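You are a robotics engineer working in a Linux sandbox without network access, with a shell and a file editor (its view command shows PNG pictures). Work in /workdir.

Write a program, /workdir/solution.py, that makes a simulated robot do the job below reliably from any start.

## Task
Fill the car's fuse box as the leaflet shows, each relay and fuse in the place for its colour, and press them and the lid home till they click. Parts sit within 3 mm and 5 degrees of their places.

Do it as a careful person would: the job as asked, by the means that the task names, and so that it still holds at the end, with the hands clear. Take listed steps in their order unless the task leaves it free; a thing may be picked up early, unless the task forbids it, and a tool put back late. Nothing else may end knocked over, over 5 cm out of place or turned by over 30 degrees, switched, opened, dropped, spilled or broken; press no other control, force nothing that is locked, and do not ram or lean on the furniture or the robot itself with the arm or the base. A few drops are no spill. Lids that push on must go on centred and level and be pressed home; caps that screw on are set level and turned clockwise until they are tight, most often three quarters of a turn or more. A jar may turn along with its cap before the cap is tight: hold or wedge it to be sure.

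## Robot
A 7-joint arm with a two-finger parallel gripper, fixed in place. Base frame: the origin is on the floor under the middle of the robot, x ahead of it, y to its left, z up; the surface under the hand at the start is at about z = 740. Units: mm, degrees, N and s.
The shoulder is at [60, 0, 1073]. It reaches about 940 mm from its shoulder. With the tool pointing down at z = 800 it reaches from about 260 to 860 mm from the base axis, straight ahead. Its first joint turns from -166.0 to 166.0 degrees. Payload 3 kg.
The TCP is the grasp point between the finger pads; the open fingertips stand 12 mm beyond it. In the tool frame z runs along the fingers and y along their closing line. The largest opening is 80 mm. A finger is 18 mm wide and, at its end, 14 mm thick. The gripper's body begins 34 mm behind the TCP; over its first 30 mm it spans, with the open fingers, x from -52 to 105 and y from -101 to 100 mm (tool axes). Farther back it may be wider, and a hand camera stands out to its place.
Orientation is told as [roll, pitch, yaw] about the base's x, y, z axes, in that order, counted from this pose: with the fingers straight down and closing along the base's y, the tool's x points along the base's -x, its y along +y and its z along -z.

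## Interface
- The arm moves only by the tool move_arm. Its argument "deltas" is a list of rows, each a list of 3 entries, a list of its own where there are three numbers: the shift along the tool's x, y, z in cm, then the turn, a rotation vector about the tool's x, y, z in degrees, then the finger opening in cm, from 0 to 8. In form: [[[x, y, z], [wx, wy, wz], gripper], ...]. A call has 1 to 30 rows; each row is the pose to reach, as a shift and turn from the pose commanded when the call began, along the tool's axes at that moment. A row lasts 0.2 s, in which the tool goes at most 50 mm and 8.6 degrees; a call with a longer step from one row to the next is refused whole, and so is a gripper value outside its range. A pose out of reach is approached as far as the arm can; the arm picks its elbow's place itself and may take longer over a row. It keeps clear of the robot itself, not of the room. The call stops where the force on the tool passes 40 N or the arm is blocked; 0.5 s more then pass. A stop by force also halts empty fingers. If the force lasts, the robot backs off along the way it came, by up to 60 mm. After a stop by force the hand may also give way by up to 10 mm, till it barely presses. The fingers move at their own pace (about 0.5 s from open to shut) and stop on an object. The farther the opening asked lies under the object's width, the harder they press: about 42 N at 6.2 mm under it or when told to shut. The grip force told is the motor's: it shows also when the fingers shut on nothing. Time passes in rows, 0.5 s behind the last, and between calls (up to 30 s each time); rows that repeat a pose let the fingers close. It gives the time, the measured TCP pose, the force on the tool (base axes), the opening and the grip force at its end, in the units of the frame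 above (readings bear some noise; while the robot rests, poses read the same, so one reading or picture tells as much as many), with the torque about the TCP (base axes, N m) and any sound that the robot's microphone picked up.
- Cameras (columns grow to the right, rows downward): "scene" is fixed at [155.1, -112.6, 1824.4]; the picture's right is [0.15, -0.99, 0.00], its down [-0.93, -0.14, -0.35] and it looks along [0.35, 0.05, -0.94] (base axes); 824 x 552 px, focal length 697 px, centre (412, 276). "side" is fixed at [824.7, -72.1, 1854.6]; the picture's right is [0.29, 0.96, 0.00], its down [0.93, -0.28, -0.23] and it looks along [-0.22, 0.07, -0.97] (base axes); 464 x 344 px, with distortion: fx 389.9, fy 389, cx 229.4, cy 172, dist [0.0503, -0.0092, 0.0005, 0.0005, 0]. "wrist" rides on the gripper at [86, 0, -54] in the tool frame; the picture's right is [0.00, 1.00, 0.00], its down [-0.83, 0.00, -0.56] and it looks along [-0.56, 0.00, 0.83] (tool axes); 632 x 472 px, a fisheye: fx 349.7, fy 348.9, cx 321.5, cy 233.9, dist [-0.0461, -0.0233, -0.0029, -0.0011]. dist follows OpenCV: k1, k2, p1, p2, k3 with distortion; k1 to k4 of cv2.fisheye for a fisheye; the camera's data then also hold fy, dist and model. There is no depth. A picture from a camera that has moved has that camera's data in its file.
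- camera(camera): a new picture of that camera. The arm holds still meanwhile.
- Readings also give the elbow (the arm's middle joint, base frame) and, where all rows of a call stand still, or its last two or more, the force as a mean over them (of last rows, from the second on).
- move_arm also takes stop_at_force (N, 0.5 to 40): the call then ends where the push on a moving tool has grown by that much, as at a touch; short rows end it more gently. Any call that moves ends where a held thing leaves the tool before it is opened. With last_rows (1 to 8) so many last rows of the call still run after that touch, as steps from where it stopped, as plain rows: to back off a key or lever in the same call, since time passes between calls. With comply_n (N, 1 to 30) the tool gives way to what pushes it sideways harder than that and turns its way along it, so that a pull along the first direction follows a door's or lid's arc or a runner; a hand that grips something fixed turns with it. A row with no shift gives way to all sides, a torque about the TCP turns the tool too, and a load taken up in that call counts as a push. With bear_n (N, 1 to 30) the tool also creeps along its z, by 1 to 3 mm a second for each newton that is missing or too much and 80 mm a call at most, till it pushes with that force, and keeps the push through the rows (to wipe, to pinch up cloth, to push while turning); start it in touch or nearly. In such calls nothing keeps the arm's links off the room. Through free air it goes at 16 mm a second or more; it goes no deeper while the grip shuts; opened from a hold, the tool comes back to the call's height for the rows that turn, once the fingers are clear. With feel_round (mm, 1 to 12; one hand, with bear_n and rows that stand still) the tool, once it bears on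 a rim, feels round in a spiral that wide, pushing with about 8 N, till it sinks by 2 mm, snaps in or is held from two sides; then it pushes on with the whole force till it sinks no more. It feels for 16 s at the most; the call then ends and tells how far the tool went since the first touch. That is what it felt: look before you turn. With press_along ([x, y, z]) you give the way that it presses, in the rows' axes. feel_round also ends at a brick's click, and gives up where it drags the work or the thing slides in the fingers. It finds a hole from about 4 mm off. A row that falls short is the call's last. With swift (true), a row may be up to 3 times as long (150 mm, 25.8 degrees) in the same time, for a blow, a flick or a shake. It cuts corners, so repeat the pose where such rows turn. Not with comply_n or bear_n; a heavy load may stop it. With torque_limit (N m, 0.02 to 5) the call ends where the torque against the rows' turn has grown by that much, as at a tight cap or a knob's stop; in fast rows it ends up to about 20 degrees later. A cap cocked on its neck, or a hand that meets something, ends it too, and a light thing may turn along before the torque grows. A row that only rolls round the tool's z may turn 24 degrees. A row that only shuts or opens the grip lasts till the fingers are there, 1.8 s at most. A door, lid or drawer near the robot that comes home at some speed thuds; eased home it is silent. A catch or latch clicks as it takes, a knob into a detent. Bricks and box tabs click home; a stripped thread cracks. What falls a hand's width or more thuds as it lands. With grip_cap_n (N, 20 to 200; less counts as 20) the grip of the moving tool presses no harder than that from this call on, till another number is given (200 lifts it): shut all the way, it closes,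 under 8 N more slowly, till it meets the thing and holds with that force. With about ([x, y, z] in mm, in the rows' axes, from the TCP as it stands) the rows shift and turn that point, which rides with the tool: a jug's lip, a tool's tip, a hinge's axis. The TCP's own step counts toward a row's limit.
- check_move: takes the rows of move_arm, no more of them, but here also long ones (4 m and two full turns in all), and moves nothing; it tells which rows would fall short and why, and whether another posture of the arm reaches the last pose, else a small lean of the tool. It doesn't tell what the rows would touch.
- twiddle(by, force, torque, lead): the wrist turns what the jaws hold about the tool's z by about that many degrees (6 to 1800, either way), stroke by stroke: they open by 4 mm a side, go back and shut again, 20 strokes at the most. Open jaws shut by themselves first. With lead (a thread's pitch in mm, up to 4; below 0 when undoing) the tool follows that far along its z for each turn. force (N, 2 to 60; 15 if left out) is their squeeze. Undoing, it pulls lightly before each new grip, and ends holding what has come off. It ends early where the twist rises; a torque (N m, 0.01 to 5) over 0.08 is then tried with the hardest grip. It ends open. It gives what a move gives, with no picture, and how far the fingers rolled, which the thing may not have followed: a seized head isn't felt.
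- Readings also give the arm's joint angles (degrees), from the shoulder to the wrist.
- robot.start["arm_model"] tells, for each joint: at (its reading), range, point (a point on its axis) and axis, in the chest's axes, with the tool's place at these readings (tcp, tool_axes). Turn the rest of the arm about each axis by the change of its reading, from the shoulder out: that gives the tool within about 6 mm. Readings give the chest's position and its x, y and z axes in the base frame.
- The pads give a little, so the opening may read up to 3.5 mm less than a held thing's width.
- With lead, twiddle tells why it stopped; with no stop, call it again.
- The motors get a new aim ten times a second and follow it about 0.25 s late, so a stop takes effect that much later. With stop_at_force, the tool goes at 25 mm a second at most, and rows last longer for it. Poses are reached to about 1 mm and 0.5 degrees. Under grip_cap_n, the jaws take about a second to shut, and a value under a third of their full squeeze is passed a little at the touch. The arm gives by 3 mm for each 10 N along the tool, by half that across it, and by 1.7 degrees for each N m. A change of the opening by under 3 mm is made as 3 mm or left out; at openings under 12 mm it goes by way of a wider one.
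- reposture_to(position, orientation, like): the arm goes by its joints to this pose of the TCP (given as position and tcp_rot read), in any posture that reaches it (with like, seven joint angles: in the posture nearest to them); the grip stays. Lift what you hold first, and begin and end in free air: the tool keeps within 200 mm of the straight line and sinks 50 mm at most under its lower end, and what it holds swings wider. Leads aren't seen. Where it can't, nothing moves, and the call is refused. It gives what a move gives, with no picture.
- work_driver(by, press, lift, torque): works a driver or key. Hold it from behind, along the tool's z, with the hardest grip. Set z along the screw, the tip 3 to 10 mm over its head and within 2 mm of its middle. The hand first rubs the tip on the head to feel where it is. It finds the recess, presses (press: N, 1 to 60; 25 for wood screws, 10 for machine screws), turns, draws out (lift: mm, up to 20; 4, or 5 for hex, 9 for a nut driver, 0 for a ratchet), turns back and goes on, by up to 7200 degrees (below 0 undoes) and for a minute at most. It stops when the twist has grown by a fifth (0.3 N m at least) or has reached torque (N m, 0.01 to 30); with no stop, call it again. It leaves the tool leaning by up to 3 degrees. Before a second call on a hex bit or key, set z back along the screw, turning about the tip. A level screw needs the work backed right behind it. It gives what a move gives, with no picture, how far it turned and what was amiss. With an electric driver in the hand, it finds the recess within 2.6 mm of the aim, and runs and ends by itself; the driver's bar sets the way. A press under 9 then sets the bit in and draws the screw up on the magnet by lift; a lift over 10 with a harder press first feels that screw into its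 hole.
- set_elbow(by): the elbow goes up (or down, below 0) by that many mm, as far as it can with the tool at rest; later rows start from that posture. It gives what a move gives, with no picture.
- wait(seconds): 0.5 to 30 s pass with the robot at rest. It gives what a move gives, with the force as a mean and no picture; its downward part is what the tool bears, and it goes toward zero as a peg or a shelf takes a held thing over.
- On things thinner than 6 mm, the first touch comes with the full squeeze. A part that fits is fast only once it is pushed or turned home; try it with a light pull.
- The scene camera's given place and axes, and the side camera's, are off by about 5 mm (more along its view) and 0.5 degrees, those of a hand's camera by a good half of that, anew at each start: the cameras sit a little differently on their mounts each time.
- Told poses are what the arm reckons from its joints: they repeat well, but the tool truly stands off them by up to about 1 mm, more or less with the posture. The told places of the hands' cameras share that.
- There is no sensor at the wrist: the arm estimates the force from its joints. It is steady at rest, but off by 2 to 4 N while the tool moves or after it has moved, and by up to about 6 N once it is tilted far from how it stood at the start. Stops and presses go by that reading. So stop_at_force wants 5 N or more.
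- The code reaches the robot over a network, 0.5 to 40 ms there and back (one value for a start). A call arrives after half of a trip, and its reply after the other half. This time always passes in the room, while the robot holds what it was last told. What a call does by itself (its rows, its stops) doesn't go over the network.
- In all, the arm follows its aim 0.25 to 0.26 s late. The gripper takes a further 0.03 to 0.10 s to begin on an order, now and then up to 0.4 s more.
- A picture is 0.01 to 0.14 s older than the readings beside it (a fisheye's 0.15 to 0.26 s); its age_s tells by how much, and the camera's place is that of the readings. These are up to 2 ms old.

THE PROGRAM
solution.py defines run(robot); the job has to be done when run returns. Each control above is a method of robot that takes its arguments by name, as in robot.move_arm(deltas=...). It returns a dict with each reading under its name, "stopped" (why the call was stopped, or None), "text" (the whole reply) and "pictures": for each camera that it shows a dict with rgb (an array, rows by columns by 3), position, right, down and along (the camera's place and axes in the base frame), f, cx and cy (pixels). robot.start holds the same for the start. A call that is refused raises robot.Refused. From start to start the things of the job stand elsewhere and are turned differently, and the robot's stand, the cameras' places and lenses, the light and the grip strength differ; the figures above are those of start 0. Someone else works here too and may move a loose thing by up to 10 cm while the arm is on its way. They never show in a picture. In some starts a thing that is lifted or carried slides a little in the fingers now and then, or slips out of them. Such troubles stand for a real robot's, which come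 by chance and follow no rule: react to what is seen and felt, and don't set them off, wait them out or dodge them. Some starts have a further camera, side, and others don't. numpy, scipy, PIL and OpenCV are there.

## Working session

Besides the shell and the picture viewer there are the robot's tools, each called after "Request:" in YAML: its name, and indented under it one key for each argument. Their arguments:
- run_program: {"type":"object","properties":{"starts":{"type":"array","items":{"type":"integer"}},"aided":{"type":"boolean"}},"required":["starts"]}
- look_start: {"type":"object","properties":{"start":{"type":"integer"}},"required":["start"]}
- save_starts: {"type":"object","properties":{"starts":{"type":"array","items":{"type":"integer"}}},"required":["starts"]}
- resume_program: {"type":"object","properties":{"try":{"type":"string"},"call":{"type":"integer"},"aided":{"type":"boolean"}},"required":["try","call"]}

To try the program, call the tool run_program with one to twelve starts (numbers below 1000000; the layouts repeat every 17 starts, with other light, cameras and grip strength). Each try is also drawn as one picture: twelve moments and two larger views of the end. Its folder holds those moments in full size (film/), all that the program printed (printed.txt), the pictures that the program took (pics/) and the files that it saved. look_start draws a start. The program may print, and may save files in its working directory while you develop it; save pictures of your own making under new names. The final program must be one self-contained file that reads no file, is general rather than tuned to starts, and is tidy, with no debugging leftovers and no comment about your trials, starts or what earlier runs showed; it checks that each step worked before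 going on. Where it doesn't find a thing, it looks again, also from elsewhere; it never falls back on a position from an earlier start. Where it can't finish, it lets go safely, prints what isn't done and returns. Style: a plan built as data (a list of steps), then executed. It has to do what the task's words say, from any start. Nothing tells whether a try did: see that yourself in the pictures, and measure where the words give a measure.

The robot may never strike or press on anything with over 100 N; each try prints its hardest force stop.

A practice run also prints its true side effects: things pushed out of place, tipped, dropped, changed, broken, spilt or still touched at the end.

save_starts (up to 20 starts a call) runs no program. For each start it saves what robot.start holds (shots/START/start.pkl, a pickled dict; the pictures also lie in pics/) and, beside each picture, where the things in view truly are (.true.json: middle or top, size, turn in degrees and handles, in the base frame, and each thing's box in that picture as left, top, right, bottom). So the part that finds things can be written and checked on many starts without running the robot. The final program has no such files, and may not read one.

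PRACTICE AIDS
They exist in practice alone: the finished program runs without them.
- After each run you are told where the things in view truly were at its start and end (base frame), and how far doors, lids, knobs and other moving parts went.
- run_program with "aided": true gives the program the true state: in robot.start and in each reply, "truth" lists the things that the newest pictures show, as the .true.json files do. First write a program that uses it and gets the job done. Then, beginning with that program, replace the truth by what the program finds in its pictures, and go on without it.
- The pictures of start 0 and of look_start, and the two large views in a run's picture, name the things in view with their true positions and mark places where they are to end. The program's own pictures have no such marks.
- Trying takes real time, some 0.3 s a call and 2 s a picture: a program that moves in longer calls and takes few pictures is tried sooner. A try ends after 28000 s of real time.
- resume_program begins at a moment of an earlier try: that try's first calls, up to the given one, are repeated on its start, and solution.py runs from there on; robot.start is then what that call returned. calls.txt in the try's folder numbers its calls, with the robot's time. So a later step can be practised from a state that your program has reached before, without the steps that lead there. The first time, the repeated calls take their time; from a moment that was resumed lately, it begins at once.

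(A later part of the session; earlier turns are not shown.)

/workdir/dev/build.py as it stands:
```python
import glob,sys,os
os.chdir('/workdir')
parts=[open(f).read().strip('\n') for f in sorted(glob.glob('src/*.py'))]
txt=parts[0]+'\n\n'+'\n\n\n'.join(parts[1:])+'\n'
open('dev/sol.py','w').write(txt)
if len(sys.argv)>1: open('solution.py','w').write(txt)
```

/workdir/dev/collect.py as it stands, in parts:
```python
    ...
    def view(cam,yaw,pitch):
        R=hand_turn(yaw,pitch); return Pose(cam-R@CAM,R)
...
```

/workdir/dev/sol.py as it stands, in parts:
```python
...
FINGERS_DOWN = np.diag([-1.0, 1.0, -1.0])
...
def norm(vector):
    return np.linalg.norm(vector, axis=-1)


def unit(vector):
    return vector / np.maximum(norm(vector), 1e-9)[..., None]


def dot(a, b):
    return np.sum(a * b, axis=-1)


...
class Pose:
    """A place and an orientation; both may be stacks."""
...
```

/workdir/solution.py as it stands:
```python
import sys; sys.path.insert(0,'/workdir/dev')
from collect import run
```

Request:
run_program:
  starts: [17,18,19,20,21,22]
  aided: true

```text
start 17: the program ran to its end; ended at 117 s after 78 calls; force stops 0; side effects: none; picture: runs/015_start17/film.png
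truly, at the start (base frame, mm): fuse box middle [605.0, 20.0, 765.0], turned -90.0 degrees; blue fuse middle [695.0, 279.0, 748.0], turned -3.0 degrees; orange fuse middle [456.0, 261.0, 744.0], turned -33.0 degrees; yellow fuse middle [645.0, 220.0, 767.0], turned -90.0 degrees; green fuse middle [524.0, 241.0, 744.0], turned -141.0 degrees; yellow fuse middle [585.0, 300.0, 767.0], turned -90.0 degrees; red fuse middle [645.0, 340.0, 767.0], turned -90.0 degrees; green fuse middle [695.0, 383.0, 744.0], turned 170.0 degrees; orange fuse middle [459.0, 173.0, 744.0], turned 27.0 degrees; white relay middle [489.0, -332.0, 750.0], turned -16.0 degrees; black relay middle [555.0, -165.0, 768.0], turned -90.0 degrees; blue relay middle [733.0, -133.0, 756.0], turned 68.0 degrees; black relay middle [498.0, -380.0, 750.0], turned 162.0 degrees; green relay middle [555.0, -265.0, 768.0], turned -90.0 degrees; clear lid middle [713.0, -335.0, 777.0], turned -127.0 degrees; relay stand middle [630.0, -265.0, 750.0], turned -90.0 degrees
truly, at the end (base frame, mm): fuse box middle [605.0, 20.0, 765.0], turned -90.0 degrees; blue fuse middle [695.0, 279.0, 748.0], turned -3.0 degrees; orange fuse middle [456.0, 261.0, 744.0], turned -33.0 degrees; yellow fuse middle [645.0, 220.0, 767.0], turned -90.0 degrees; green fuse middle [524.0, 241.0, 744.0], turned -141.0 degrees; yellow fuse middle [585.0, 300.0, 767.0], turned -90.0 degrees; red fuse middle [645.0, 340.0, 767.0], turned -90.0 degrees; green fuse middle [695.0, 383.0, 744.0], turned 170.0 degrees; orange fuse middle [459.0, 173.0, 744.0], turned 27.0 degrees; white relay middle [489.0, -332.0, 750.0], turned -16.0 degrees; black relay middle [555.0, -165.0, 768.0], turned -90.0 degrees; blue relay middle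 [733.0, -133.0, 756.0], turned 68.0 degrees; black relay middle [498.0, -380.0, 750.0], turned 162.0 degrees; green relay middle [555.0, -265.0, 768.0], turned -90.0 degrees; clear lid middle [713.0, -335.0, 777.0], turned -127.0 degrees; relay stand middle [630.0, -265.0, 750.0], turned -90.0 degrees

start 18: the program ran to its end; ended at 118 s after 78 calls; force stops 0; side effects: none; picture: runs/015_start18/film.png
truly, at the start (base frame, mm): fuse box middle [491.0, 397.0, 765.0], turned 26.0 degrees; blue fuse middle [285.0, 506.0, 744.0], turned -170.0 degrees; orange fuse middle [215.0, 630.0, 744.0], turned -145.0 degrees; yellow fuse middle [370.0, 479.0, 747.0], turned -65.0 degrees; green fuse middle [279.0, 619.0, 767.0], turned -45.0 degrees; yellow fuse middle [364.0, 708.0, 744.0], turned 115.0 degrees; red fuse middle [473.0, 567.0, 744.0], turned -29.0 degrees; green fuse middle [411.0, 651.0, 744.0], turned -177.0 degrees; orange fuse middle [364.0, 534.0, 767.0], turned -45.0 degrees; white relay middle [734.0, 26.0, 750.0], turned -26.0 degrees; black relay middle [564.0, 232.0, 750.0], turned 94.0 degrees; blue relay middle [683.0, 345.0, 758.0], turned 136.0 degrees; black relay middle [674.0, 93.0, 750.0], turned 99.0 degrees; green relay middle [688.0, 175.0, 768.0], turned -44.0 degrees; clear lid middle [843.0, 243.0, 780.0], turned -150.0 degrees; relay stand middle [740.0, 229.0, 750.0], turned -44.0 degrees
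truly, at the end (base frame, mm): fuse box middle [491.0, 397.0, 765.0], turned 26.0 degrees; blue fuse middle [285.0, 506.0, 744.0], turned -170.0 degrees; orange fuse middle [215.0, 630.0, 744.0], turned -145.0 degrees; yellow fuse middle [370.0, 479.0, 747.0], turned -65.0 degrees; green fuse middle [279.0, 619.0, 767.0], turned -45.0 degrees; yellow fuse middle [364.0, 708.0, 744.0], turned 115.0 degrees; red fuse middle [473.0, 567.0, 744.0], turned -29.0 degrees; green fuse middle [411.0, 651.0, 744.0], turned -177.0 degrees; orange fuse middle [364.0, 534.0, 767.0], turned -45.0 degrees; white relay middle [734.0, 26.0, 750.0], turned -26.0 degrees; black relay middle [564.0, 232.0, 750.0], turned 94.0 degrees; blue relay middle [683.0, 345.0, 758.0], turned 136.0 degrees; black relay middle [674.0, 93.0, 750.0], turned 99.0 degrees; green relay middle [688.0, 175.0, 768.0], turned -44.0 degrees; clear lid middle [843.0, 243.0, 780.0], turned -150.0 degrees; relay stand middle [740.0, 229.0, 750.0], turned -44.0 degrees

start 19: the program ran to its end; ended at 116 s after 78 calls; force stops 0; side effects: none; picture: runs/015_start19/film.png
truly, at the start (base frame, mm): fuse box middle [578.0, 398.0, 765.0], turned 41.0 degrees; blue fuse middle [395.0, 679.0, 767.0], turned -46.0 degrees; orange fuse middle [380.0, 608.0, 767.0], turned -46.0 degrees; yellow fuse middle [451.0, 621.0, 767.0], turned -46.0 degrees; green fuse middle [324.0, 666.0, 767.0], turned -46.0 degrees; yellow fuse middle [338.0, 741.0, 748.0], turned 132.0 degrees; red fuse middle [421.0, 725.0, 747.0], turned 8.0 degrees; green fuse middle [423.0, 650.0, 767.0], turned -46.0 degrees; orange fuse middle [481.0, 659.0, 747.0], turned 44.0 degrees; white relay middle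 [695.0, 109.0, 750.0], turned -78.0 degrees; black relay middle [594.0, 236.0, 750.0], turned 135.0 degrees; blue relay middle [698.0, 234.0, 768.0], turned -48.0 degrees; black relay middle [761.0, 50.0, 750.0], turned 108.0 degrees; green relay middle [732.0, 197.0, 768.0], turned -48.0 degrees; clear lid middle [817.0, 275.0, 780.0], turned -48.0 degrees; fuse stand middle [387.0, 644.0, 751.0], turned -46.0 degrees
truly, at the end (base frame, mm): fuse box middle [578.0, 398.0, 765.0], turned 41.0 degrees; blue fuse middle [395.0, 679.0, 767.0], turned -46.0 degrees; orange fuse middle [380.0, 608.0, 767.0], turned -46.0 degrees; yellow fuse middle [451.0, 621.0, 767.0], turned -46.0 degrees; green fuse middle [324.0, 666.0, 767.0], turned -46.0 degrees; yellow fuse middle [338.0, 741.0, 748.0], turned 132.0 degrees; red fuse middle [421.0, 725.0, 747.0], turned 8.0 degrees; green fuse middle [423.0, 650.0, 767.0], turned -46.0 degrees; orange fuse middle [481.0, 659.0, 747.0], turned 44.0 degrees; white relay middle [695.0, 109.0, 750.0], turned -78.0 degrees; black relay middle [594.0, 236.0, 750.0], turned 135.0 degrees; blue relay middle [698.0, 234.0, 768.0], turned -48.0 degrees; black relay middle [761.0, 50.0, 750.0], turned 108.0 degrees; green relay middle [732.0, 197.0, 768.0], turned -48.0 degrees; clear lid middle [817.0, 275.0, 780.0], turned -48.0 degrees; relay stand middle [787.0, 248.0, 750.0], turned -48.0 degrees

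start 20: the program ran to its end; ended at 119 s after 78 calls; force stops 0; side effects: none; picture: runs/015_start20/film.png
truly, at the start (base frame, mm): fuse box middle [605.0, -130.0, 765.0], turned -90.0 degrees; blue fuse middle [533.0, 223.0, 744.0], turned -81.0 degrees; orange fuse middle [638.0, 24.0, 744.0], turned 80.0 degrees; yellow fuse middle [645.0, 70.0, 767.0], turned -90.0 degrees; green fuse middle [699.0, 46.0, 744.0], turned -113.0 degrees; yellow fuse middle [585.0, 150.0, 767.0], turned -90.0 degrees; red fuse middle [645.0, 190.0, 767.0], turned -90.0 degrees; green fuse middle [602.0, 242.0, 744.0], turned -41.0 degrees; orange fuse middle [532.0, 130.0, 744.0], turned -112.0 degrees; white relay middle [555.0, -465.0, 768.0], turned -90.0 degrees; black relay middle [546.0, -276.0, 750.0], turned -5.0 degrees; blue relay middle [663.0, -283.0, 756.0], turned 90.0 degrees; black relay middle [469.0, -498.0, 750.0], turned 165.0 degrees; green relay middle [555.0, -415.0, 768.0], turned -90.0 degrees; clear lid middle [691.0, -479.0, 780.0], turned -122.0 degrees; fuse stand middle [615.0, 130.0, 751.0], turned -90.0 degrees
truly, at the end (base frame, mm): fuse box middle [605.0, -130.0, 765.0], turned -90.0 degrees; blue fuse middle [533.0, 223.0, 744.0], turned -81.0 degrees; orange fuse middle [638.0, 24.0, 744.0], turned 80.0 degrees; yellow fuse middle [645.0, 70.0, 767.0], turned -90.0 degrees; green fuse middle [699.0, 46.0, 744.0], turned -113.0 degrees; yellow fuse middle [585.0, 150.0, 767.0], turned -90.0 degrees; red fuse middle [645.0, 190.0, 767.0], turned -90.0 degrees; green fuse middle [602.0, 242.0, 744.0], turned -41.0 degrees; orange fuse middle [532.0, 130.0, 744.0], turned -112.0 degrees; white relay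 middle [555.0, -465.0, 768.0], turned -90.0 degrees; black relay middle [546.0, -276.0, 750.0], turned -5.0 degrees; blue relay middle [663.0, -283.0, 756.0], turned 90.0 degrees; black relay middle [469.0, -498.0, 750.0], turned 165.0 degrees; green relay middle [555.0, -415.0, 768.0], turned -90.0 degrees; clear lid middle [691.0, -479.0, 780.0], turned -122.0 degrees; relay stand middle [630.0, -415.0, 750.0], turned -90.0 degrees

start 21: the program ran to its end; ended at 120 s after 78 calls; force stops 0; side effects: none; picture: runs/015_start21/film.png
truly, at the start (base frame, mm): fuse box middle [459.0, 528.0, 765.0], turned -117.0 degrees; blue fuse middle [315.0, 739.0, 767.0], turned -45.0 degrees; orange fuse middle [238.0, 661.0, 747.0], turned -146.0 degrees; yellow fuse middle [406.0, 716.0, 747.0], turned -141.0 degrees; green fuse middle [376.0, 766.0, 744.0], turned -176.0 degrees; yellow fuse middle [231.0, 774.0, 749.0], turned 143.0 degrees; red fuse middle [197.0, 683.0, 744.0], turned 19.0 degrees; green fuse middle [338.0, 611.0, 768.0], turned -135.0 degrees; orange fuse middle [381.0, 634.0, 749.0], turned -45.0 degrees; white relay middle [752.0, 238.0, 758.0], turned -40.0 degrees; black relay middle [555.0, 378.0, 750.0], turned 29.0 degrees; blue relay middle [647.0, 457.0, 756.0], turned 135.0 degrees; black relay middle [728.0, 151.0, 750.0], turned 142.0 degrees; green relay middle [651.0, 276.0, 768.0], turned -45.0 degrees; clear lid middle [812.0, 354.0, 779.0], turned 160.0 degrees; relay stand middle [704.0, 329.0, 750.0], turned -45.0 degrees
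truly, at the end (base frame, mm): fuse box middle [459.0, 528.0, 765.0], turned -117.0 degrees; blue fuse middle [315.0, 739.0, 767.0], turned -45.0 degrees; orange fuse middle [238.0, 661.0, 747.0], turned -146.0 degrees; yellow fuse middle [406.0, 716.0, 747.0], turned -141.0 degrees; green fuse middle [376.0, 766.0, 744.0], turned -176.0 degrees; yellow fuse middle [231.0, 774.0, 749.0], turned 143.0 degrees; red fuse middle [197.0, 683.0, 744.0], turned 19.0 degrees; green fuse middle [338.0, 611.0, 768.0], turned -135.0 degrees; orange fuse middle [381.0, 634.0, 749.0], turned -45.0 degrees; white relay middle [752.0, 238.0, 758.0], turned -40.0 degrees; black relay middle [555.0, 378.0, 750.0], turned 29.0 degrees; blue relay middle [647.0, 457.0, 756.0], turned 135.0 degrees; black relay middle [728.0, 151.0, 750.0], turned 142.0 degrees; green relay middle [651.0, 276.0, 768.0], turned -45.0 degrees; clear lid middle [812.0, 354.0, 779.0], turned 160.0 degrees; relay stand middle [704.0, 329.0, 750.0], turned -45.0 degrees

start 22: the program ran to its end; ended at 117 s after 78 calls; force stops 0; side effects: none; picture: runs/015_start22/film.png
truly, at the start (base frame, mm): fuse box middle [414.0, 513.0, 765.0], turned -45.0 degrees; blue fuse middle [179.0, 791.0, 747.0], turned 135.0 degrees; orange fuse middle [315.0, 765.0, 744.0], turned 52.0 degrees; yellow fuse middle [215.0, 822.0, 751.0], turned 154.0 degrees; green fuse middle [201.0, 630.0, 747.0], turned -137.0 degrees; yellow fuse middle [202.0, 697.0, 767.0], turned -45.0 degrees; red fuse middle [216.0, 767.0, 767.0], turned -45.0 degrees; green fuse middle [355.0, 716.0, 744.0], turned 175.0 degrees; orange fuse middle [103.0, 541.0, 744.0], turned 113.0 degrees; white relay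 middle [722.0, 230.0, 756.0], turned -56.0 degrees; black relay middle [466.0, 324.0, 750.0], turned 127.0 degrees; blue relay middle [542.0, 413.0, 758.0], turned 128.0 degrees; black relay middle [605.0, 184.0, 754.0], turned -135.0 degrees; green relay middle [580.0, 276.0, 768.0], turned -45.0 degrees; clear lid middle [661.0, 357.0, 780.0], turned -45.0 degrees
truly, at the end (base frame, mm): fuse box middle [414.0, 513.0, 765.0], turned -45.0 degrees; blue fuse middle [179.0, 791.0, 747.0], turned 135.0 degrees; orange fuse middle [315.0, 765.0, 744.0], turned 52.0 degrees; yellow fuse middle [215.0, 822.0, 751.0], turned 154.0 degrees; green fuse middle [201.0, 630.0, 747.0], turned -137.0 degrees; yellow fuse middle [202.0, 697.0, 767.0], turned -45.0 degrees; red fuse middle [216.0, 767.0, 767.0], turned -45.0 degrees; green fuse middle [355.0, 716.0, 744.0], turned 175.0 degrees; orange fuse middle [103.0, 541.0, 744.0], turned 113.0 degrees; white relay middle [722.0, 230.0, 756.0], turned -56.0 degrees; black relay middle [466.0, 324.0, 750.0], turned 127.0 degrees; blue relay middle [542.0, 413.0, 758.0], turned 128.0 degrees; black relay middle [605.0, 184.0, 754.0], turned -135.0 degrees; green relay middle [580.0, 276.0, 768.0], turned -45.0 degrees; clear lid middle [661.0, 357.0, 780.0], turned -45.0 degrees; relay stand middle [633.0, 329.0, 750.0], turned -45.0 degrees
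```

```bash
cd /workdir; ls runs | tail -7; du -sh runs; df -h . | tail -1
```

```text
014_start0
015_start17
015_start18
015_start19
015_start20
015_start21
015_start22
560M	runs
/dev/vda        252G  2.0G   80G   3% /
```

Request:
run_program:
  starts: [23,24,25,26,27,28,29,30,31,32,33]
  aided: true

```text
start 23: the program ran to its end; ended at 118 s after 78 calls; force stops 0; side effects: none; picture: runs/016_start23/film.png
truly, at the start (base frame, mm): fuse box middle [603.0, 415.0, 765.0], turned -65.0 degrees; blue fuse middle [491.0, 532.0, 749.0], turned -45.0 degrees; orange fuse middle [511.0, 625.0, 744.0], turned 122.0 degrees; yellow fuse middle [477.0, 576.0, 767.0], turned -45.0 degrees; green fuse middle [294.0, 616.0, 747.0], turned 131.0 degrees; yellow fuse middle [457.0, 496.0, 749.0], turned -47.0 degrees; red fuse middle [392.0, 661.0, 767.0], turned -45.0 degrees; green fuse middle [499.0, 670.0, 744.0], turned 22.0 degrees; orange fuse middle [435.0, 534.0, 767.0], turned -45.0 degrees; white relay middle [747.0, 100.0, 750.0], turned -17.0 degrees; black relay middle [633.0, 206.0, 750.0], turned 133.0 degrees; blue relay middle [738.0, 201.0, 768.0], turned -47.0 degrees; black relay middle [825.0, 36.0, 750.0], turned 65.0 degrees; green relay middle [772.0, 165.0, 768.0], turned -47.0 degrees; clear lid middle [923.0, 227.0, 780.0], turned -8.0 degrees; fuse stand middle [414.0, 597.0, 751.0], turned -45.0 degrees
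truly, at the end (base frame, mm): fuse box middle [603.0, 415.0, 765.0], turned -65.0 degrees; blue fuse middle [491.0, 532.0, 749.0], turned -45.0 degrees; orange fuse middle [511.0, 625.0, 744.0], turned 122.0 degrees; yellow fuse middle [477.0, 576.0, 767.0], turned -45.0 degrees; green fuse middle [294.0, 616.0, 747.0], turned 131.0 degrees; yellow fuse middle [457.0, 496.0, 749.0], turned -47.0 degrees; red fuse middle [392.0, 661.0, 767.0], turned -45.0 degrees; green fuse middle [499.0, 670.0, 744.0], turned 22.0 degrees; orange fuse middle [435.0, 534.0, 767.0], turned -45.0 degrees; white relay middle [747.0, 100.0, 750.0], turned -17.0 degrees; black relay middle [633.0, 206.0, 750.0], turned 133.0 degrees; blue relay middle [738.0, 201.0, 768.0], turned -47.0 degrees; black relay middle [825.0, 36.0, 750.0], turned 65.0 degrees; green relay middle [772.0, 165.0, 768.0], turned -47.0 degrees; clear lid middle [923.0, 227.0, 780.0], turned -8.0 degrees; relay stand middle [827.0, 216.0, 750.0], turned -47.0 degrees

start 24: the program ran to its end; ended at 117 s after 78 calls; force stops 0; side effects: none; picture: runs/016_start24/film.png
truly, at the start (base frame, mm): fuse box middle [665.0, 66.0, 765.0], turned -90.0 degrees; blue fuse middle [680.0, 226.0, 748.0], turned -78.0 degrees; orange fuse middle [651.0, 450.0, 744.0], turned 75.0 degrees; yellow fuse middle [586.0, 390.0, 767.0], turned -87.0 degrees; green fuse middle [564.0, 462.0, 744.0], turned 62.0 degrees; yellow fuse middle [557.0, 225.0, 750.0], turned -49.0 degrees; red fuse middle [645.0, 390.0, 767.0], turned -90.0 degrees; green fuse middle [487.0, 364.0, 744.0], turned 121.0 degrees; orange fuse middle [696.0, 273.0, 744.0], turned 97.0 degrees; white relay middle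 [479.0, -285.0, 750.0], turned -42.0 degrees; black relay middle [555.0, -115.0, 768.0], turned -90.0 degrees; blue relay middle [555.0, -165.0, 768.0], turned -90.0 degrees; black relay middle [502.0, -344.0, 750.0], turned -40.0 degrees; green relay middle [695.0, -81.0, 755.0], turned 94.0 degrees; clear lid middle [699.0, -315.0, 777.0], turned -130.0 degrees; fuse stand middle [615.0, 330.0, 751.0], turned -90.0 degrees
truly, at the end (base frame, mm): fuse box middle [665.0, 66.0, 765.0], turned -90.0 degrees; blue fuse middle [680.0, 226.0, 748.0], turned -78.0 degrees; orange fuse middle [651.0, 450.0, 744.0], turned 75.0 degrees; yellow fuse middle [586.0, 390.0, 767.0], turned -87.0 degrees; green fuse middle [564.0, 462.0, 744.0], turned 62.0 degrees; yellow fuse middle [557.0, 225.0, 750.0], turned -49.0 degrees; red fuse middle [645.0, 390.0, 767.0], turned -90.0 degrees; green fuse middle [487.0, 364.0, 744.0], turned 121.0 degrees; orange fuse middle [696.0, 273.0, 744.0], turned 97.0 degrees; white relay middle [479.0, -285.0, 750.0], turned -42.0 degrees; black relay middle [555.0, -115.0, 768.0], turned -90.0 degrees; blue relay middle [555.0, -165.0, 768.0], turned -90.0 degrees; black relay middle [502.0, -344.0, 750.0], turned -40.0 degrees; green relay middle [695.0, -81.0, 755.0], turned 94.0 degrees; clear lid middle [699.0, -315.0, 777.0], turned -130.0 degrees; relay stand middle [630.0, -215.0, 750.0], turned -90.0 degrees

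start 25: the program ran to its end; ended at 120 s after 78 calls; force stops 0; side effects: none; picture: runs/016_start25/film.png
truly, at the start (base frame, mm): fuse box middle [605.0, -80.0, 765.0], turned -90.0 degrees; blue fuse middle [556.0, 285.0, 748.0], turned 91.0 degrees; orange fuse middle [581.0, 64.0, 744.0], turned -155.0 degrees; yellow fuse middle [660.0, 71.0, 744.0], turned -4.0 degrees; green fuse middle [610.0, 285.0, 747.0], turned 85.0 degrees; yellow fuse middle [701.0, 154.0, 744.0], turned -95.0 degrees; red fuse middle [649.0, 282.0, 749.0], turned 90.0 degrees; green fuse middle [645.0, 160.0, 767.0], turned -90.0 degrees; orange fuse middle [716.0, 231.0, 744.0], turned 67.0 degrees; white relay middle [612.0, -504.0, 752.0], turned -94.0 degrees; black relay middle [549.0, -225.0, 752.0], turned 86.0 degrees; blue relay middle [555.0, -315.0, 768.0], turned -90.0 degrees; black relay middle [505.0, -488.0, 750.0], turned -13.0 degrees; green relay middle [555.0, -365.0, 768.0], turned -90.0 degrees; clear lid middle [670.0, -365.0, 780.0], turned -90.0 degrees; relay stand middle [630.0, -365.0, 750.0], turned -90.0 degrees
truly, at the end (base frame, mm): fuse box middle [605.0, -80.0, 765.0], turned -90.0 degrees; blue fuse middle [556.0, 285.0, 748.0], turned 91.0 degrees; orange fuse middle [581.0, 64.0, 744.0], turned -155.0 degrees; yellow fuse middle [660.0, 71.0, 744.0], turned -4.0 degrees; green fuse middle [610.0, 285.0, 747.0], turned 85.0 degrees; yellow fuse middle [701.0, 154.0, 744.0], turned -95.0 degrees; red fuse middle [649.0, 282.0, 749.0], turned 90.0 degrees; green fuse middle [645.0, 160.0, 767.0], turned -90.0 degrees; orange fuse middle [716.0, 231.0, 744.0], turned 67.0 degrees; white relay middle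 [612.0, -504.0, 752.0], turned -94.0 degrees; black relay middle [549.0, -225.0, 752.0], turned 86.0 degrees; blue relay middle [555.0, -315.0, 768.0], turned -90.0 degrees; black relay middle [505.0, -488.0, 750.0], turned -13.0 degrees; green relay middle [555.0, -365.0, 768.0], turned -90.0 degrees; clear lid middle [670.0, -365.0, 780.0], turned -90.0 degrees; relay stand middle [630.0, -365.0, 750.0], turned -90.0 degrees

start 26: the program ran to its end; ended at 117 s after 78 calls; force stops 0; side effects: none; picture: runs/016_start26/film.png
truly, at the start (base frame, mm): fuse box middle [484.0, 513.0, 765.0], turned -45.0 degrees; blue fuse middle [262.0, 792.0, 755.0], turned 135.0 degrees; orange fuse middle [420.0, 719.0, 744.0], turned -80.0 degrees; yellow fuse middle [369.0, 774.0, 744.0], turned -177.0 degrees; green fuse middle [202.0, 691.0, 744.0], turned 32.0 degrees; yellow fuse middle [272.0, 697.0, 767.0], turned -45.0 degrees; red fuse middle [395.0, 641.0, 747.0], turned -100.0 degrees; green fuse middle [309.0, 823.0, 744.0], turned 151.0 degrees; orange fuse middle [329.0, 640.0, 767.0], turned -45.0 degrees; white relay middle [650.0, 156.0, 750.0], turned -111.0 degrees; black relay middle [524.0, 314.0, 750.0], turned -36.0 degrees; blue relay middle [615.0, 311.0, 768.0], turned -45.0 degrees; black relay middle [721.0, 148.0, 750.0], turned -89.0 degrees; green relay middle [675.0, 307.0, 758.0], turned 37.0 degrees; clear lid middle [815.0, 350.0, 780.0], turned -127.0 degrees
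truly, at the end (base frame, mm): fuse box middle [484.0, 513.0, 765.0], turned -45.0 degrees; blue fuse middle [262.0, 792.0, 755.0], turned 135.0 degrees; orange fuse middle [420.0, 719.0, 744.0], turned -80.0 degrees; yellow fuse middle [369.0, 774.0, 744.0], turned -177.0 degrees; green fuse middle [202.0, 691.0, 744.0], turned 32.0 degrees; yellow fuse middle [272.0, 697.0, 767.0], turned -45.0 degrees; red fuse middle [395.0, 641.0, 747.0], turned -100.0 degrees; green fuse middle [309.0, 823.0, 744.0], turned 151.0 degrees; orange fuse middle [329.0, 640.0, 767.0], turned -45.0 degrees; white relay middle [650.0, 156.0, 750.0], turned -111.0 degrees; black relay middle [524.0, 314.0, 750.0], turned -36.0 degrees; blue relay middle [615.0, 311.0, 768.0], turned -45.0 degrees; black relay middle [721.0, 148.0, 750.0], turned -89.0 degrees; green relay middle [675.0, 307.0, 758.0], turned 37.0 degrees; clear lid middle [815.0, 350.0, 780.0], turned -127.0 degrees; relay stand middle [704.0, 329.0, 750.0], turned -45.0 degrees

start 27: the program ran to its end; ended at 117 s after 78 calls; force stops 0; side effects: none; picture: runs/016_start27/film.png
truly, at the start (base frame, mm): fuse box middle [605.0, -130.0, 765.0], turned -90.0 degrees; blue fuse middle [708.0, 246.0, 744.0], turned -9.0 degrees; orange fuse middle [585.0, 110.0, 767.0], turned -90.0 degrees; yellow fuse middle [642.0, 24.0, 747.0], turned -151.0 degrees; green fuse middle [713.0, 157.0, 744.0], turned -158.0 degrees; yellow fuse middle [708.0, 64.0, 744.0], turned -123.0 degrees; red fuse middle [576.0, 22.0, 744.0], turned 144.0 degrees; green fuse middle [537.0, 185.0, 749.0], turned 178.0 degrees; orange fuse middle [585.0, 70.0, 767.0], turned -90.0 degrees; white relay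 middle [515.0, -560.0, 750.0], turned 102.0 degrees; black relay middle [555.0, -315.0, 768.0], turned -90.0 degrees; blue relay middle [702.0, -297.0, 758.0], turned 73.0 degrees; black relay middle [484.0, -479.0, 750.0], turned 178.0 degrees; green relay middle [749.0, -381.0, 754.0], turned 0.0 degrees; clear lid middle [718.0, -490.0, 779.0], turned 16.0 degrees; relay stand middle [630.0, -415.0, 750.0], turned -90.0 degrees
truly, at the end (base frame, mm): fuse box middle [605.0, -130.0, 765.0], turned -90.0 degrees; blue fuse middle [708.0, 246.0, 744.0], turned -9.0 degrees; orange fuse middle [585.0, 110.0, 767.0], turned -90.0 degrees; yellow fuse middle [642.0, 24.0, 747.0], turned -151.0 degrees; green fuse middle [713.0, 157.0, 744.0], turned -158.0 degrees; yellow fuse middle [708.0, 64.0, 744.0], turned -123.0 degrees; red fuse middle [576.0, 22.0, 744.0], turned 144.0 degrees; green fuse middle [537.0, 185.0, 749.0], turned 178.0 degrees; orange fuse middle [585.0, 70.0, 767.0], turned -90.0 degrees; white relay middle [515.0, -560.0, 750.0], turned 102.0 degrees; black relay middle [555.0, -315.0, 768.0], turned -90.0 degrees; blue relay middle [702.0, -297.0, 758.0], turned 73.0 degrees; black relay middle [484.0, -479.0, 750.0], turned 178.0 degrees; green relay middle [749.0, -381.0, 754.0], turned 0.0 degrees; clear lid middle [718.0, -490.0, 779.0], turned 16.0 degrees; relay stand middle [630.0, -415.0, 750.0], turned -90.0 degrees

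start 28: the program ran to its end; ended at 120 s after 78 calls; force stops 0; side effects: none; picture: runs/016_start28/film.png
truly, at the start (base frame, mm): fuse box middle [605.0, -15.0, 765.0], turned 0.0 degrees; blue fuse middle [484.0, 368.0, 744.0], turned -92.0 degrees; orange fuse middle [437.0, 139.0, 744.0], turned -31.0 degrees; yellow fuse middle [626.0, 340.0, 744.0], turned 118.0 degrees; green fuse middle [585.0, 290.0, 767.0], turned -90.0 degrees; yellow fuse middle [696.0, 193.0, 747.0], turned -8.0 degrees; red fuse middle [645.0, 290.0, 767.0], turned -90.0 degrees; green fuse middle [645.0, 210.0, 767.0], turned -90.0 degrees; orange fuse middle [534.0, 185.0, 747.0], turned -139.0 degrees; white relay middle [460.0, -402.0, 750.0], turned -100.0 degrees; black relay middle [486.0, -185.0, 750.0], turned -118.0 degrees; blue relay middle [555.0, -265.0, 768.0], turned -90.0 degrees; black relay middle [514.0, -423.0, 752.0], turned -180.0 degrees; green relay middle [555.0, -315.0, 768.0], turned -90.0 degrees; clear lid middle [670.0, -315.0, 780.0], turned -90.0 degrees
truly, at the end (base frame, mm): fuse box middle [605.0, -15.0, 765.0], turned 0.0 degrees; blue fuse middle [484.0, 368.0, 744.0], turned -92.0 degrees; orange fuse middle [437.0, 139.0, 744.0], turned -31.0 degrees; yellow fuse middle [626.0, 340.0, 744.0], turned 118.0 degrees; green fuse middle [585.0, 290.0, 767.0], turned -90.0 degrees; yellow fuse middle [696.0, 193.0, 747.0], turned -8.0 degrees; red fuse middle [645.0, 290.0, 767.0], turned -90.0 degrees; green fuse middle [645.0, 210.0, 767.0], turned -90.0 degrees; orange fuse middle [534.0, 185.0, 747.0], turned -139.0 degrees; white relay middle [460.0, -402.0, 750.0], turned -100.0 degrees; black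 relay middle [486.0, -185.0, 750.0], turned -118.0 degrees; blue relay middle [555.0, -265.0, 768.0], turned -90.0 degrees; black relay middle [514.0, -423.0, 752.0], turned -180.0 degrees; green relay middle [555.0, -315.0, 768.0], turned -90.0 degrees; clear lid middle [670.0, -315.0, 780.0], turned -90.0 degrees; relay stand middle [630.0, -315.0, 750.0], turned -90.0 degrees

start 29: the program ran to its end; ended at 117 s after 78 calls; force stops 0; side effects: none; picture: runs/016_start29/film.png
truly, at the start (base frame, mm): fuse box middle [484.0, 442.0, 765.0], turned -45.0 degrees; blue fuse middle [345.0, 716.0, 744.0], turned 159.0 degrees; orange fuse middle [258.0, 751.0, 744.0], turned 39.0 degrees; yellow fuse middle [380.0, 541.0, 744.0], turned 29.0 degrees; green fuse middle [244.0, 654.0, 767.0], turned -45.0 degrees; yellow fuse middle [191.0, 687.0, 744.0], turned 133.0 degrees; red fuse middle [428.0, 610.0, 749.0], turned -5.0 degrees; green fuse middle [343.0, 640.0, 767.0], turned -45.0 degrees; orange fuse middle [403.0, 573.0, 744.0], turned 35.0 degrees; white relay middle [658.0, 124.0, 750.0], turned 108.0 degrees; black relay middle [580.0, 276.0, 768.0], turned -45.0 degrees; blue relay middle [615.0, 366.0, 753.0], turned 135.0 degrees; black relay middle [698.0, 93.0, 754.0], turned -123.0 degrees; green relay middle [651.0, 205.0, 768.0], turned -45.0 degrees; clear lid middle [817.0, 266.0, 778.0], turned 80.0 degrees; fuse stand middle [308.0, 633.0, 751.0], turned -45.0 degrees
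truly, at the end (base frame, mm): fuse box middle [484.0, 442.0, 765.0], turned -45.0 degrees; blue fuse middle [345.0, 716.0, 744.0], turned 159.0 degrees; orange fuse middle [258.0, 751.0, 744.0], turned 39.0 degrees; yellow fuse middle [380.0, 541.0, 744.0], turned 29.0 degrees; green fuse middle [244.0, 654.0, 767.0], turned -45.0 degrees; yellow fuse middle [191.0, 687.0, 744.0], turned 133.0 degrees; red fuse middle [428.0, 610.0, 749.0], turned -5.0 degrees; green fuse middle [343.0, 640.0, 767.0], turned -45.0 degrees; orange fuse middle [403.0, 573.0, 744.0], turned 35.0 degrees; white relay middle [658.0, 124.0, 750.0], turned 108.0 degrees; black relay middle [580.0, 276.0, 768.0], turned -45.0 degrees; blue relay middle [615.0, 366.0, 753.0], turned 135.0 degrees; black relay middle [698.0, 93.0, 754.0], turned -123.0 degrees; green relay middle [651.0, 205.0, 768.0], turned -45.0 degrees; clear lid middle [817.0, 266.0, 778.0], turned 80.0 degrees; relay stand middle [704.0, 258.0, 750.0], turned -45.0 degrees

start 30: the program ran to its end; ended at 118 s after 78 calls; force stops 0; side effects: none; picture: runs/016_start30/film.png
truly, at the start (base frame, mm): fuse box middle [484.0, 442.0, 765.0], turned -45.0 degrees; blue fuse middle [330.0, 516.0, 747.0], turned 105.0 degrees; orange fuse middle [371.0, 684.0, 744.0], turned 58.0 degrees; yellow fuse middle [371.0, 612.0, 767.0], turned -45.0 degrees; green fuse middle [244.0, 654.0, 767.0], turned -45.0 degrees; yellow fuse middle [132.0, 609.0, 744.0], turned -23.0 degrees; red fuse middle [286.0, 696.0, 767.0], turned -45.0 degrees; green fuse middle [232.0, 530.0, 744.0], turned -124.0 degrees; orange fuse middle [167.0, 691.0, 744.0], turned 65.0 degrees; white relay middle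 [661.0, 95.0, 750.0], turned 83.0 degrees; black relay middle [520.0, 249.0, 750.0], turned 120.0 degrees; blue relay middle [588.0, 334.0, 754.0], turned 135.0 degrees; black relay middle [793.0, 158.0, 752.0], turned -36.0 degrees; green relay middle [651.0, 205.0, 768.0], turned -45.0 degrees; clear lid middle [732.0, 286.0, 780.0], turned -45.0 degrees; relay stand middle [704.0, 258.0, 750.0], turned -45.0 degrees
truly, at the end (base frame, mm): fuse box middle [484.0, 442.0, 765.0], turned -45.0 degrees; blue fuse middle [330.0, 516.0, 747.0], turned 105.0 degrees; orange fuse middle [371.0, 684.0, 744.0], turned 58.0 degrees; yellow fuse middle [371.0, 612.0, 767.0], turned -45.0 degrees; green fuse middle [244.0, 654.0, 767.0], turned -45.0 degrees; yellow fuse middle [132.0, 609.0, 744.0], turned -23.0 degrees; red fuse middle [286.0, 696.0, 767.0], turned -45.0 degrees; green fuse middle [232.0, 530.0, 744.0], turned -124.0 degrees; orange fuse middle [167.0, 691.0, 744.0], turned 65.0 degrees; white relay middle [661.0, 95.0, 750.0], turned 83.0 degrees; black relay middle [520.0, 249.0, 750.0], turned 120.0 degrees; blue relay middle [588.0, 334.0, 754.0], turned 135.0 degrees; black relay middle [793.0, 158.0, 752.0], turned -36.0 degrees; green relay middle [651.0, 205.0, 768.0], turned -45.0 degrees; clear lid middle [732.0, 286.0, 780.0], turned -45.0 degrees; relay stand middle [704.0, 258.0, 750.0], turned -45.0 degrees

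start 31: the program ran to its end; ended at 119 s after 78 calls; force stops 0; side effects: none; picture: runs/016_start31/film.png
truly, at the start (base frame, mm): fuse box middle [401.0, -439.0, 765.0], turned -149.0 degrees; blue fuse middle [633.0, -279.0, 767.0], turned -135.0 degrees; orange fuse middle [641.0, -343.0, 748.0], turned -61.0 degrees; yellow fuse middle [607.0, -375.0, 744.0], turned -137.0 degrees; green fuse middle [474.0, -292.0, 749.0], turned 154.0 degrees; yellow fuse middle [533.0, -365.0, 744.0], turned -57.0 degrees; red fuse middle [704.0, -231.0, 748.0], turned 45.0 degrees; green fuse middle [692.0, -307.0, 744.0], turned 83.0 degrees; orange fuse middle [541.0, -200.0, 744.0], turned 129.0 degrees; white relay middle [109.0, -758.0, 752.0], turned -168.0 degrees; black relay middle [219.0, -475.0, 750.0], turned 168.0 degrees; blue relay middle [205.0, -580.0, 768.0], turned -135.0 degrees; black relay middle [63.0, -618.0, 750.0], turned -129.0 degrees; green relay middle [170.0, -615.0, 768.0], turned -135.0 degrees; clear lid middle [251.0, -697.0, 780.0], turned -135.0 degrees; relay stand middle [223.0, -668.0, 750.0], turned -135.0 degrees
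truly, at the end (base frame, mm): fuse box middle [401.0, -439.0, 765.0], turned -149.0 degrees; blue fuse middle [633.0, -279.0, 767.0], turned -135.0 degrees; orange fuse middle [641.0, -343.0, 748.0], turned -61.0 degrees; yellow fuse middle [607.0, -375.0, 744.0], turned -137.0 degrees; green fuse middle [474.0, -292.0, 749.0], turned 154.0 degrees; yellow fuse middle [533.0, -365.0, 744.0], turned -57.0 degrees; red fuse middle [704.0, -231.0, 748.0], turned 45.0 degrees; green fuse middle [692.0, -307.0, 744.0], turned 83.0 degrees; orange fuse middle [541.0, -200.0, 744.0], turned 129.0 degrees; white relay middle [109.0, -758.0, 752.0], turned -168.0 degrees; black relay middle [219.0, -475.0, 750.0], turned 168.0 degrees; blue relay middle [205.0, -580.0, 768.0], turned -135.0 degrees; black relay middle [63.0, -618.0, 750.0], turned -129.0 degrees; green relay middle [170.0, -615.0, 768.0], turned -135.0 degrees; clear lid middle [251.0, -697.0, 780.0], turned -135.0 degrees; relay stand middle [223.0, -668.0, 750.0], turned -135.0 degrees

start 32: the program ran to its end; ended at 118 s after 78 calls; force stops 0; side effects: none; picture: runs/016_start32/film.png
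truly, at the start (base frame, mm): fuse box middle [556.0, 429.0, 765.0], turned 125.0 degrees; blue fuse middle [350.0, 633.0, 767.0], turned -45.0 degrees; orange fuse middle [402.0, 694.0, 744.0], turned -175.0 degrees; yellow fuse middle [438.0, 619.0, 744.0], turned -51.0 degrees; green fuse middle [225.0, 503.0, 744.0], turned -103.0 degrees; yellow fuse middle [308.0, 590.0, 767.0], turned -45.0 degrees; red fuse middle [360.0, 695.0, 749.0], turned -39.0 degrees; green fuse middle [455.0, 564.0, 749.0], turned -43.0 degrees; orange fuse middle [300.0, 519.0, 744.0], turned -145.0 degrees; white relay middle [683.0, 101.0, 752.0], turned -162.0 degrees; black relay middle [556.0, 229.0, 750.0], turned -170.0 degrees; blue relay middle [691.0, 285.0, 758.0], turned -111.0 degrees; black relay middle [769.0, 55.0, 754.0], turned -33.0 degrees; green relay middle [708.0, 203.0, 758.0], turned -158.0 degrees; clear lid middle [864.0, 234.0, 778.0], turned 54.0 degrees; relay stand middle [739.0, 223.0, 750.0], turned -45.0 degrees
truly, at the end (base frame, mm): fuse box middle [556.0, 429.0, 765.0], turned 125.0 degrees; blue fuse middle [350.0, 633.0, 767.0], turned -45.0 degrees; orange fuse middle [402.0, 694.0, 744.0], turned -175.0 degrees; yellow fuse middle [438.0, 619.0, 744.0], turned -51.0 degrees; green fuse middle [225.0, 503.0, 744.0], turned -103.0 degrees; yellow fuse middle [308.0, 590.0, 767.0], turned -45.0 degrees; red fuse middle [360.0, 695.0, 749.0], turned -39.0 degrees; green fuse middle [455.0, 564.0, 749.0], turned -43.0 degrees; orange fuse middle [300.0, 519.0, 744.0], turned -145.0 degrees; white relay middle [683.0, 101.0, 752.0], turned -162.0 degrees; black relay middle [556.0, 229.0, 750.0], turned -170.0 degrees; blue relay middle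 [691.0, 285.0, 758.0], turned -111.0 degrees; black relay middle [769.0, 55.0, 754.0], turned -33.0 degrees; green relay middle [708.0, 203.0, 758.0], turned -158.0 degrees; clear lid middle [864.0, 234.0, 778.0], turned 54.0 degrees; relay stand middle [739.0, 223.0, 750.0], turned -45.0 degrees

start 33: the program ran to its end; ended at 121 s after 78 calls; force stops 0; side effects: none; picture: runs/016_start33/film.png
truly, at the start (base frame, mm): fuse box middle [661.0, -35.0, 765.0], turned -173.0 degrees; blue fuse middle [747.0, 167.0, 744.0], turned 12.0 degrees; orange fuse middle [635.0, 160.0, 767.0], turned -90.0 degrees; yellow fuse middle [484.0, 144.0, 744.0], turned -101.0 degrees; green fuse middle [651.0, 285.0, 748.0], turned 89.0 degrees; yellow fuse middle [757.0, 94.0, 744.0], turned -53.0 degrees; red fuse middle [695.0, 240.0, 767.0], turned -90.0 degrees; green fuse middle [695.0, 160.0, 767.0], turned -90.0 degrees; orange fuse middle [692.0, 69.0, 745.0], turned -102.0 degrees; white relay middle [569.0, -503.0, 754.0], turned -130.0 degrees; black relay middle [609.0, -223.0, 753.0], turned 90.0 degrees; blue relay middle [605.0, -315.0, 768.0], turned -90.0 degrees; black relay middle [694.0, -504.0, 751.0], turned -46.0 degrees; green relay middle [605.0, -365.0, 768.0], turned -90.0 degrees; clear lid middle [720.0, -365.0, 780.0], turned -90.0 degrees; fuse stand middle [665.0, 180.0, 751.0], turned -90.0 degrees
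truly, at the end (base frame, mm): fuse box middle [661.0, -35.0, 765.0], turned -173.0 degrees; blue fuse middle [747.0, 167.0, 744.0], turned 12.0 degrees; orange fuse middle [635.0, 160.0, 767.0], turned -90.0 degrees; yellow fuse middle [484.0, 144.0, 744.0], turned -101.0 degrees; green fuse middle [651.0, 285.0, 748.0], turned 89.0 degrees; yellow fuse middle [757.0, 94.0, 744.0], turned -53.0 degrees; red fuse middle [695.0, 240.0, 767.0], turned -90.0 degrees; green fuse middle [695.0, 160.0, 767.0], turned -90.0 degrees; orange fuse middle [692.0, 69.0, 745.0], turned -102.0 degrees; white relay middle [569.0, -503.0, 754.0], turned -130.0 degrees; black relay middle [609.0, -223.0, 753.0], turned 90.0 degrees; blue relay middle [605.0, -315.0, 768.0], turned -90.0 degrees; black relay middle [694.0, -504.0, 751.0], turned -46.0 degrees; green relay middle [605.0, -365.0, 768.0], turned -90.0 degrees; clear lid middle [720.0, -365.0, 780.0], turned -90.0 degrees; relay stand middle [680.0, -365.0, 750.0], turned -90.0 degrees
```

```bash
cd /workdir; mkdir -p data; for d in runs/015_* runs/016_*; do s=${d##*start}; mv $d/data.pkl data/$((s%17)).pkl; rm -rf $d/pics $d/film; done; ls data; cat runs/016_*/printed.txt | head
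```

```text
0.pkl
1.pkl
10.pkl
11.pkl
12.pkl
13.pkl
14.pkl
15.pkl
16.pkl
2.pkl
3.pkl
4.pkl
5.pkl
6.pkl
7.pkl
8.pkl
9.pkl
```

```bash
cd /workdir && cat > dev/d.py <<'E'
import sys,pickle,time; sys.path.insert(0,'/workdir/dev')
import numpy as np, cv2
np.set_printoptions(precision=2,suppress=True,linewidth=170)
def load(i): return pickle.load(open(f'/workdir/data/{i}.pkl','rb'))
def tr(D,n): return [t for t in D['truth'] if n in t['name']]
def save(p,im,gamma=1):
    im=np.asarray(im)
    if im.dtype!=np.uint8: im=np.clip(im,0,255).astype(np.uint8)
    if gamma!=1: im=(255*(im/255.)**gamma).astype(np.uint8)
    cv2.imwrite('/workdir/v/'+p,np.ascontiguousarray(im[...,::-1]) if im.ndim==3 else im)
def grid(ims,n):
    ims=list(ims)
    while len(ims)%n: ims.append(ims[0]*0)
    return np.vstack([np.hstack(ims[i:i+n]) for i in range(0,len(ims),n)])
E
python3 - <<'E'
import sys; sys.path.insert(0,'/workdir/dev')
from d import *
D=load(4); V=[v for v in D['views'] if v['tag']=='survey']
save('a.png',grid([v['pic']['rgb'][::-1,::-1] for v in [V[0],V[2],V[4],V[5],V[7],V[9]]],3),.8)
E
```

```text
(no output)
```

View /workdir/v/a.png

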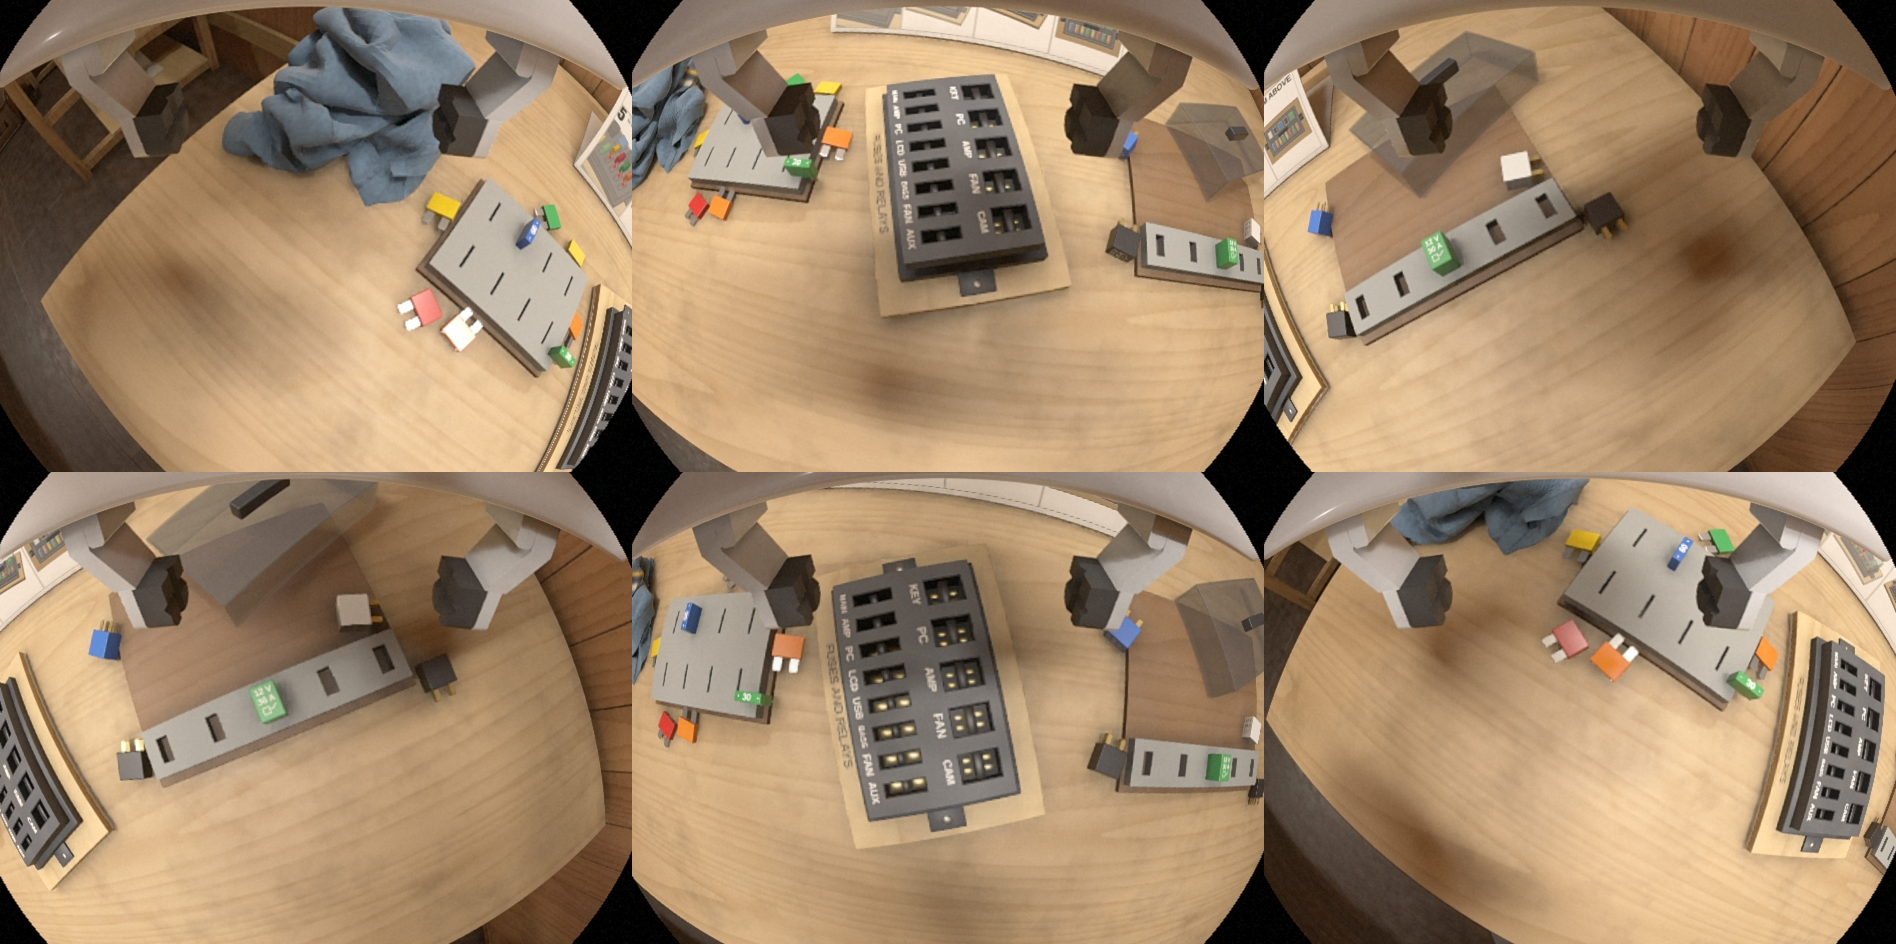

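```bash
cd /workdir && cat > src/30_camera.py <<'E'
# ---------------------------------------------------------------- pictures

CAMERA_ON_HAND = np.array([86.0, 0.0, -54.0])
LINEAR = (np.arange(256, dtype=np.float32) / 255) ** 2.2


class View:
    """A picture with its camera model."""

    def __init__(self, picture, hand=None, opening=80.0):
        self.rgb = np.ascontiguousarray(picture["rgb"])
        self.told = Pose(np.array(picture["position"], float),
                         np.array([picture["right"], picture["down"], picture["along"]], float).T)
        self.camera = self.told
        self.focal = np.array([picture["f"], picture.get("fy", picture["f"])])
        self.centre = np.array([picture["cx"], picture["cy"]])
        self.fisheye = picture["dist"] if picture.get("model") == "fisheye" else None
        self.hand = hand
        self.opening = opening
        self.light = cv2.LUT(self.rgb, LINEAR)
        self.clear = np.ones(self.rgb.shape[:2], np.uint8)

    def project(self, points, camera=None):
        camera = camera or self.camera
        q = (points - camera.p) @ camera.R
        radius = np.hypot(q[..., 0], q[..., 1]) + 1e-9
        if self.fisheye is None:
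            scale = 1 / np.maximum(q[..., 2], 1e-3)
        else:
            angle = np.minimum(np.arctan2(radius, q[..., 2]), 1.35)
            k, square = self.fisheye, angle * angle
            scale = angle * (1 + square * (k[0] + square * (k[1] + square * (k[2] + square * k[3])))) / radius
        return q[..., :2] * scale[..., None] * self.focal + self.centre

    def ray(self, pixels):
        """Unit directions in the base frame that these pixels look along."""
        q = (np.asarray(pixels, float) - self.centre) / self.focal
        radius = norm(q) + 1e-9
        if self.fisheye is None:
            angle = np.arctan(radius)
        else:
            angles = np.linspace(0, 1.35, 400)
            angle = np.interp(radius, angles * np.polyval(np.append(self.fisheye[::-1], 1), angles ** 2), angles)
        across = q * (np.sin(angle) / radius)[..., None]
        return np.concatenate([across, np.cos(angle)[..., None]], axis=-1) @ self.camera.R.T

    def on_level(self, pixels, z):
        ray = self.ray(pixels)
        return self.camera.p + ray * ((z - self.camera.p[2]) / np.minimum(ray[..., 2], -1e-3))[..., None]


def sample(image, pixels):
    """Values of an image at fractional pixels of any shape; zero outside it."""
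    flat = pixels.reshape(-1, 2).astype(np.float32)
    width = min(len(flat), 4096)
    padded = np.resize(flat, (-(-len(flat) // width), width, 2))
    values = cv2.remap(image, padded, None, cv2.INTER_LINEAR)
    return values.reshape((-1,) + image.shape[2:])[:len(flat)].reshape(pixels.shape[:-1] + image.shape[2:])
E
python3 dev/build.py; cat >> dev/d.py <<'E'
from sol import *
def hand_of(v): return Pose(np.array(v['position'],float),Rotation.from_euler('xyz',v['tcp_rot'],degrees=True).as_matrix()@FINGERS_DOWN)
def crop(view,P,half=32,n=160):
    "virtual pinhole crop centred on P"
    d=unit(P-view.camera.p); r=unit(np.cross(d,-view.camera.R[:,1])*-1); r=unit(-view.camera.R[:,0]-d*dot(-view.camera.R[:,0],d)); dn=np.cross(d,r)
    a=(np.arange(n)+.5)/n*2*half-half
    pts=P+a[None,:,None]*r+a[:,None,None]*dn
    im=cv2.remap(view.rgb,view.project(pts).astype(np.float32),None,cv2.INTER_CUBIC)
    def to(Q):
        q=Q-view.camera.p; q=q*(dot(P-view.camera.p,d)/dot(q,d))[...,None]+view.camera.p-P
        return np.stack([dot(q,r),dot(q,dn)],-1)/(2*half)*n+n/2-.5
    return im,to
E
python3 - <<'E'
import sys; sys.path.insert(0,'/workdir/dev')
from d import *
ims=[]
for i in (4,5,8,15):
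    D=load(i); V=[v for v in D['views'] if v['tag'][0]=='close']
    for k in (0,1):
        row=[crop(View(v['pic']),np.array(v['tag'][2]),n=140)[0] for v in V[k::2]][:13]
        ims+=row+[row[0]*0]*(13-len(row))
save('a.png',grid(ims,13),.8)
E
```

```text
(no output)
```

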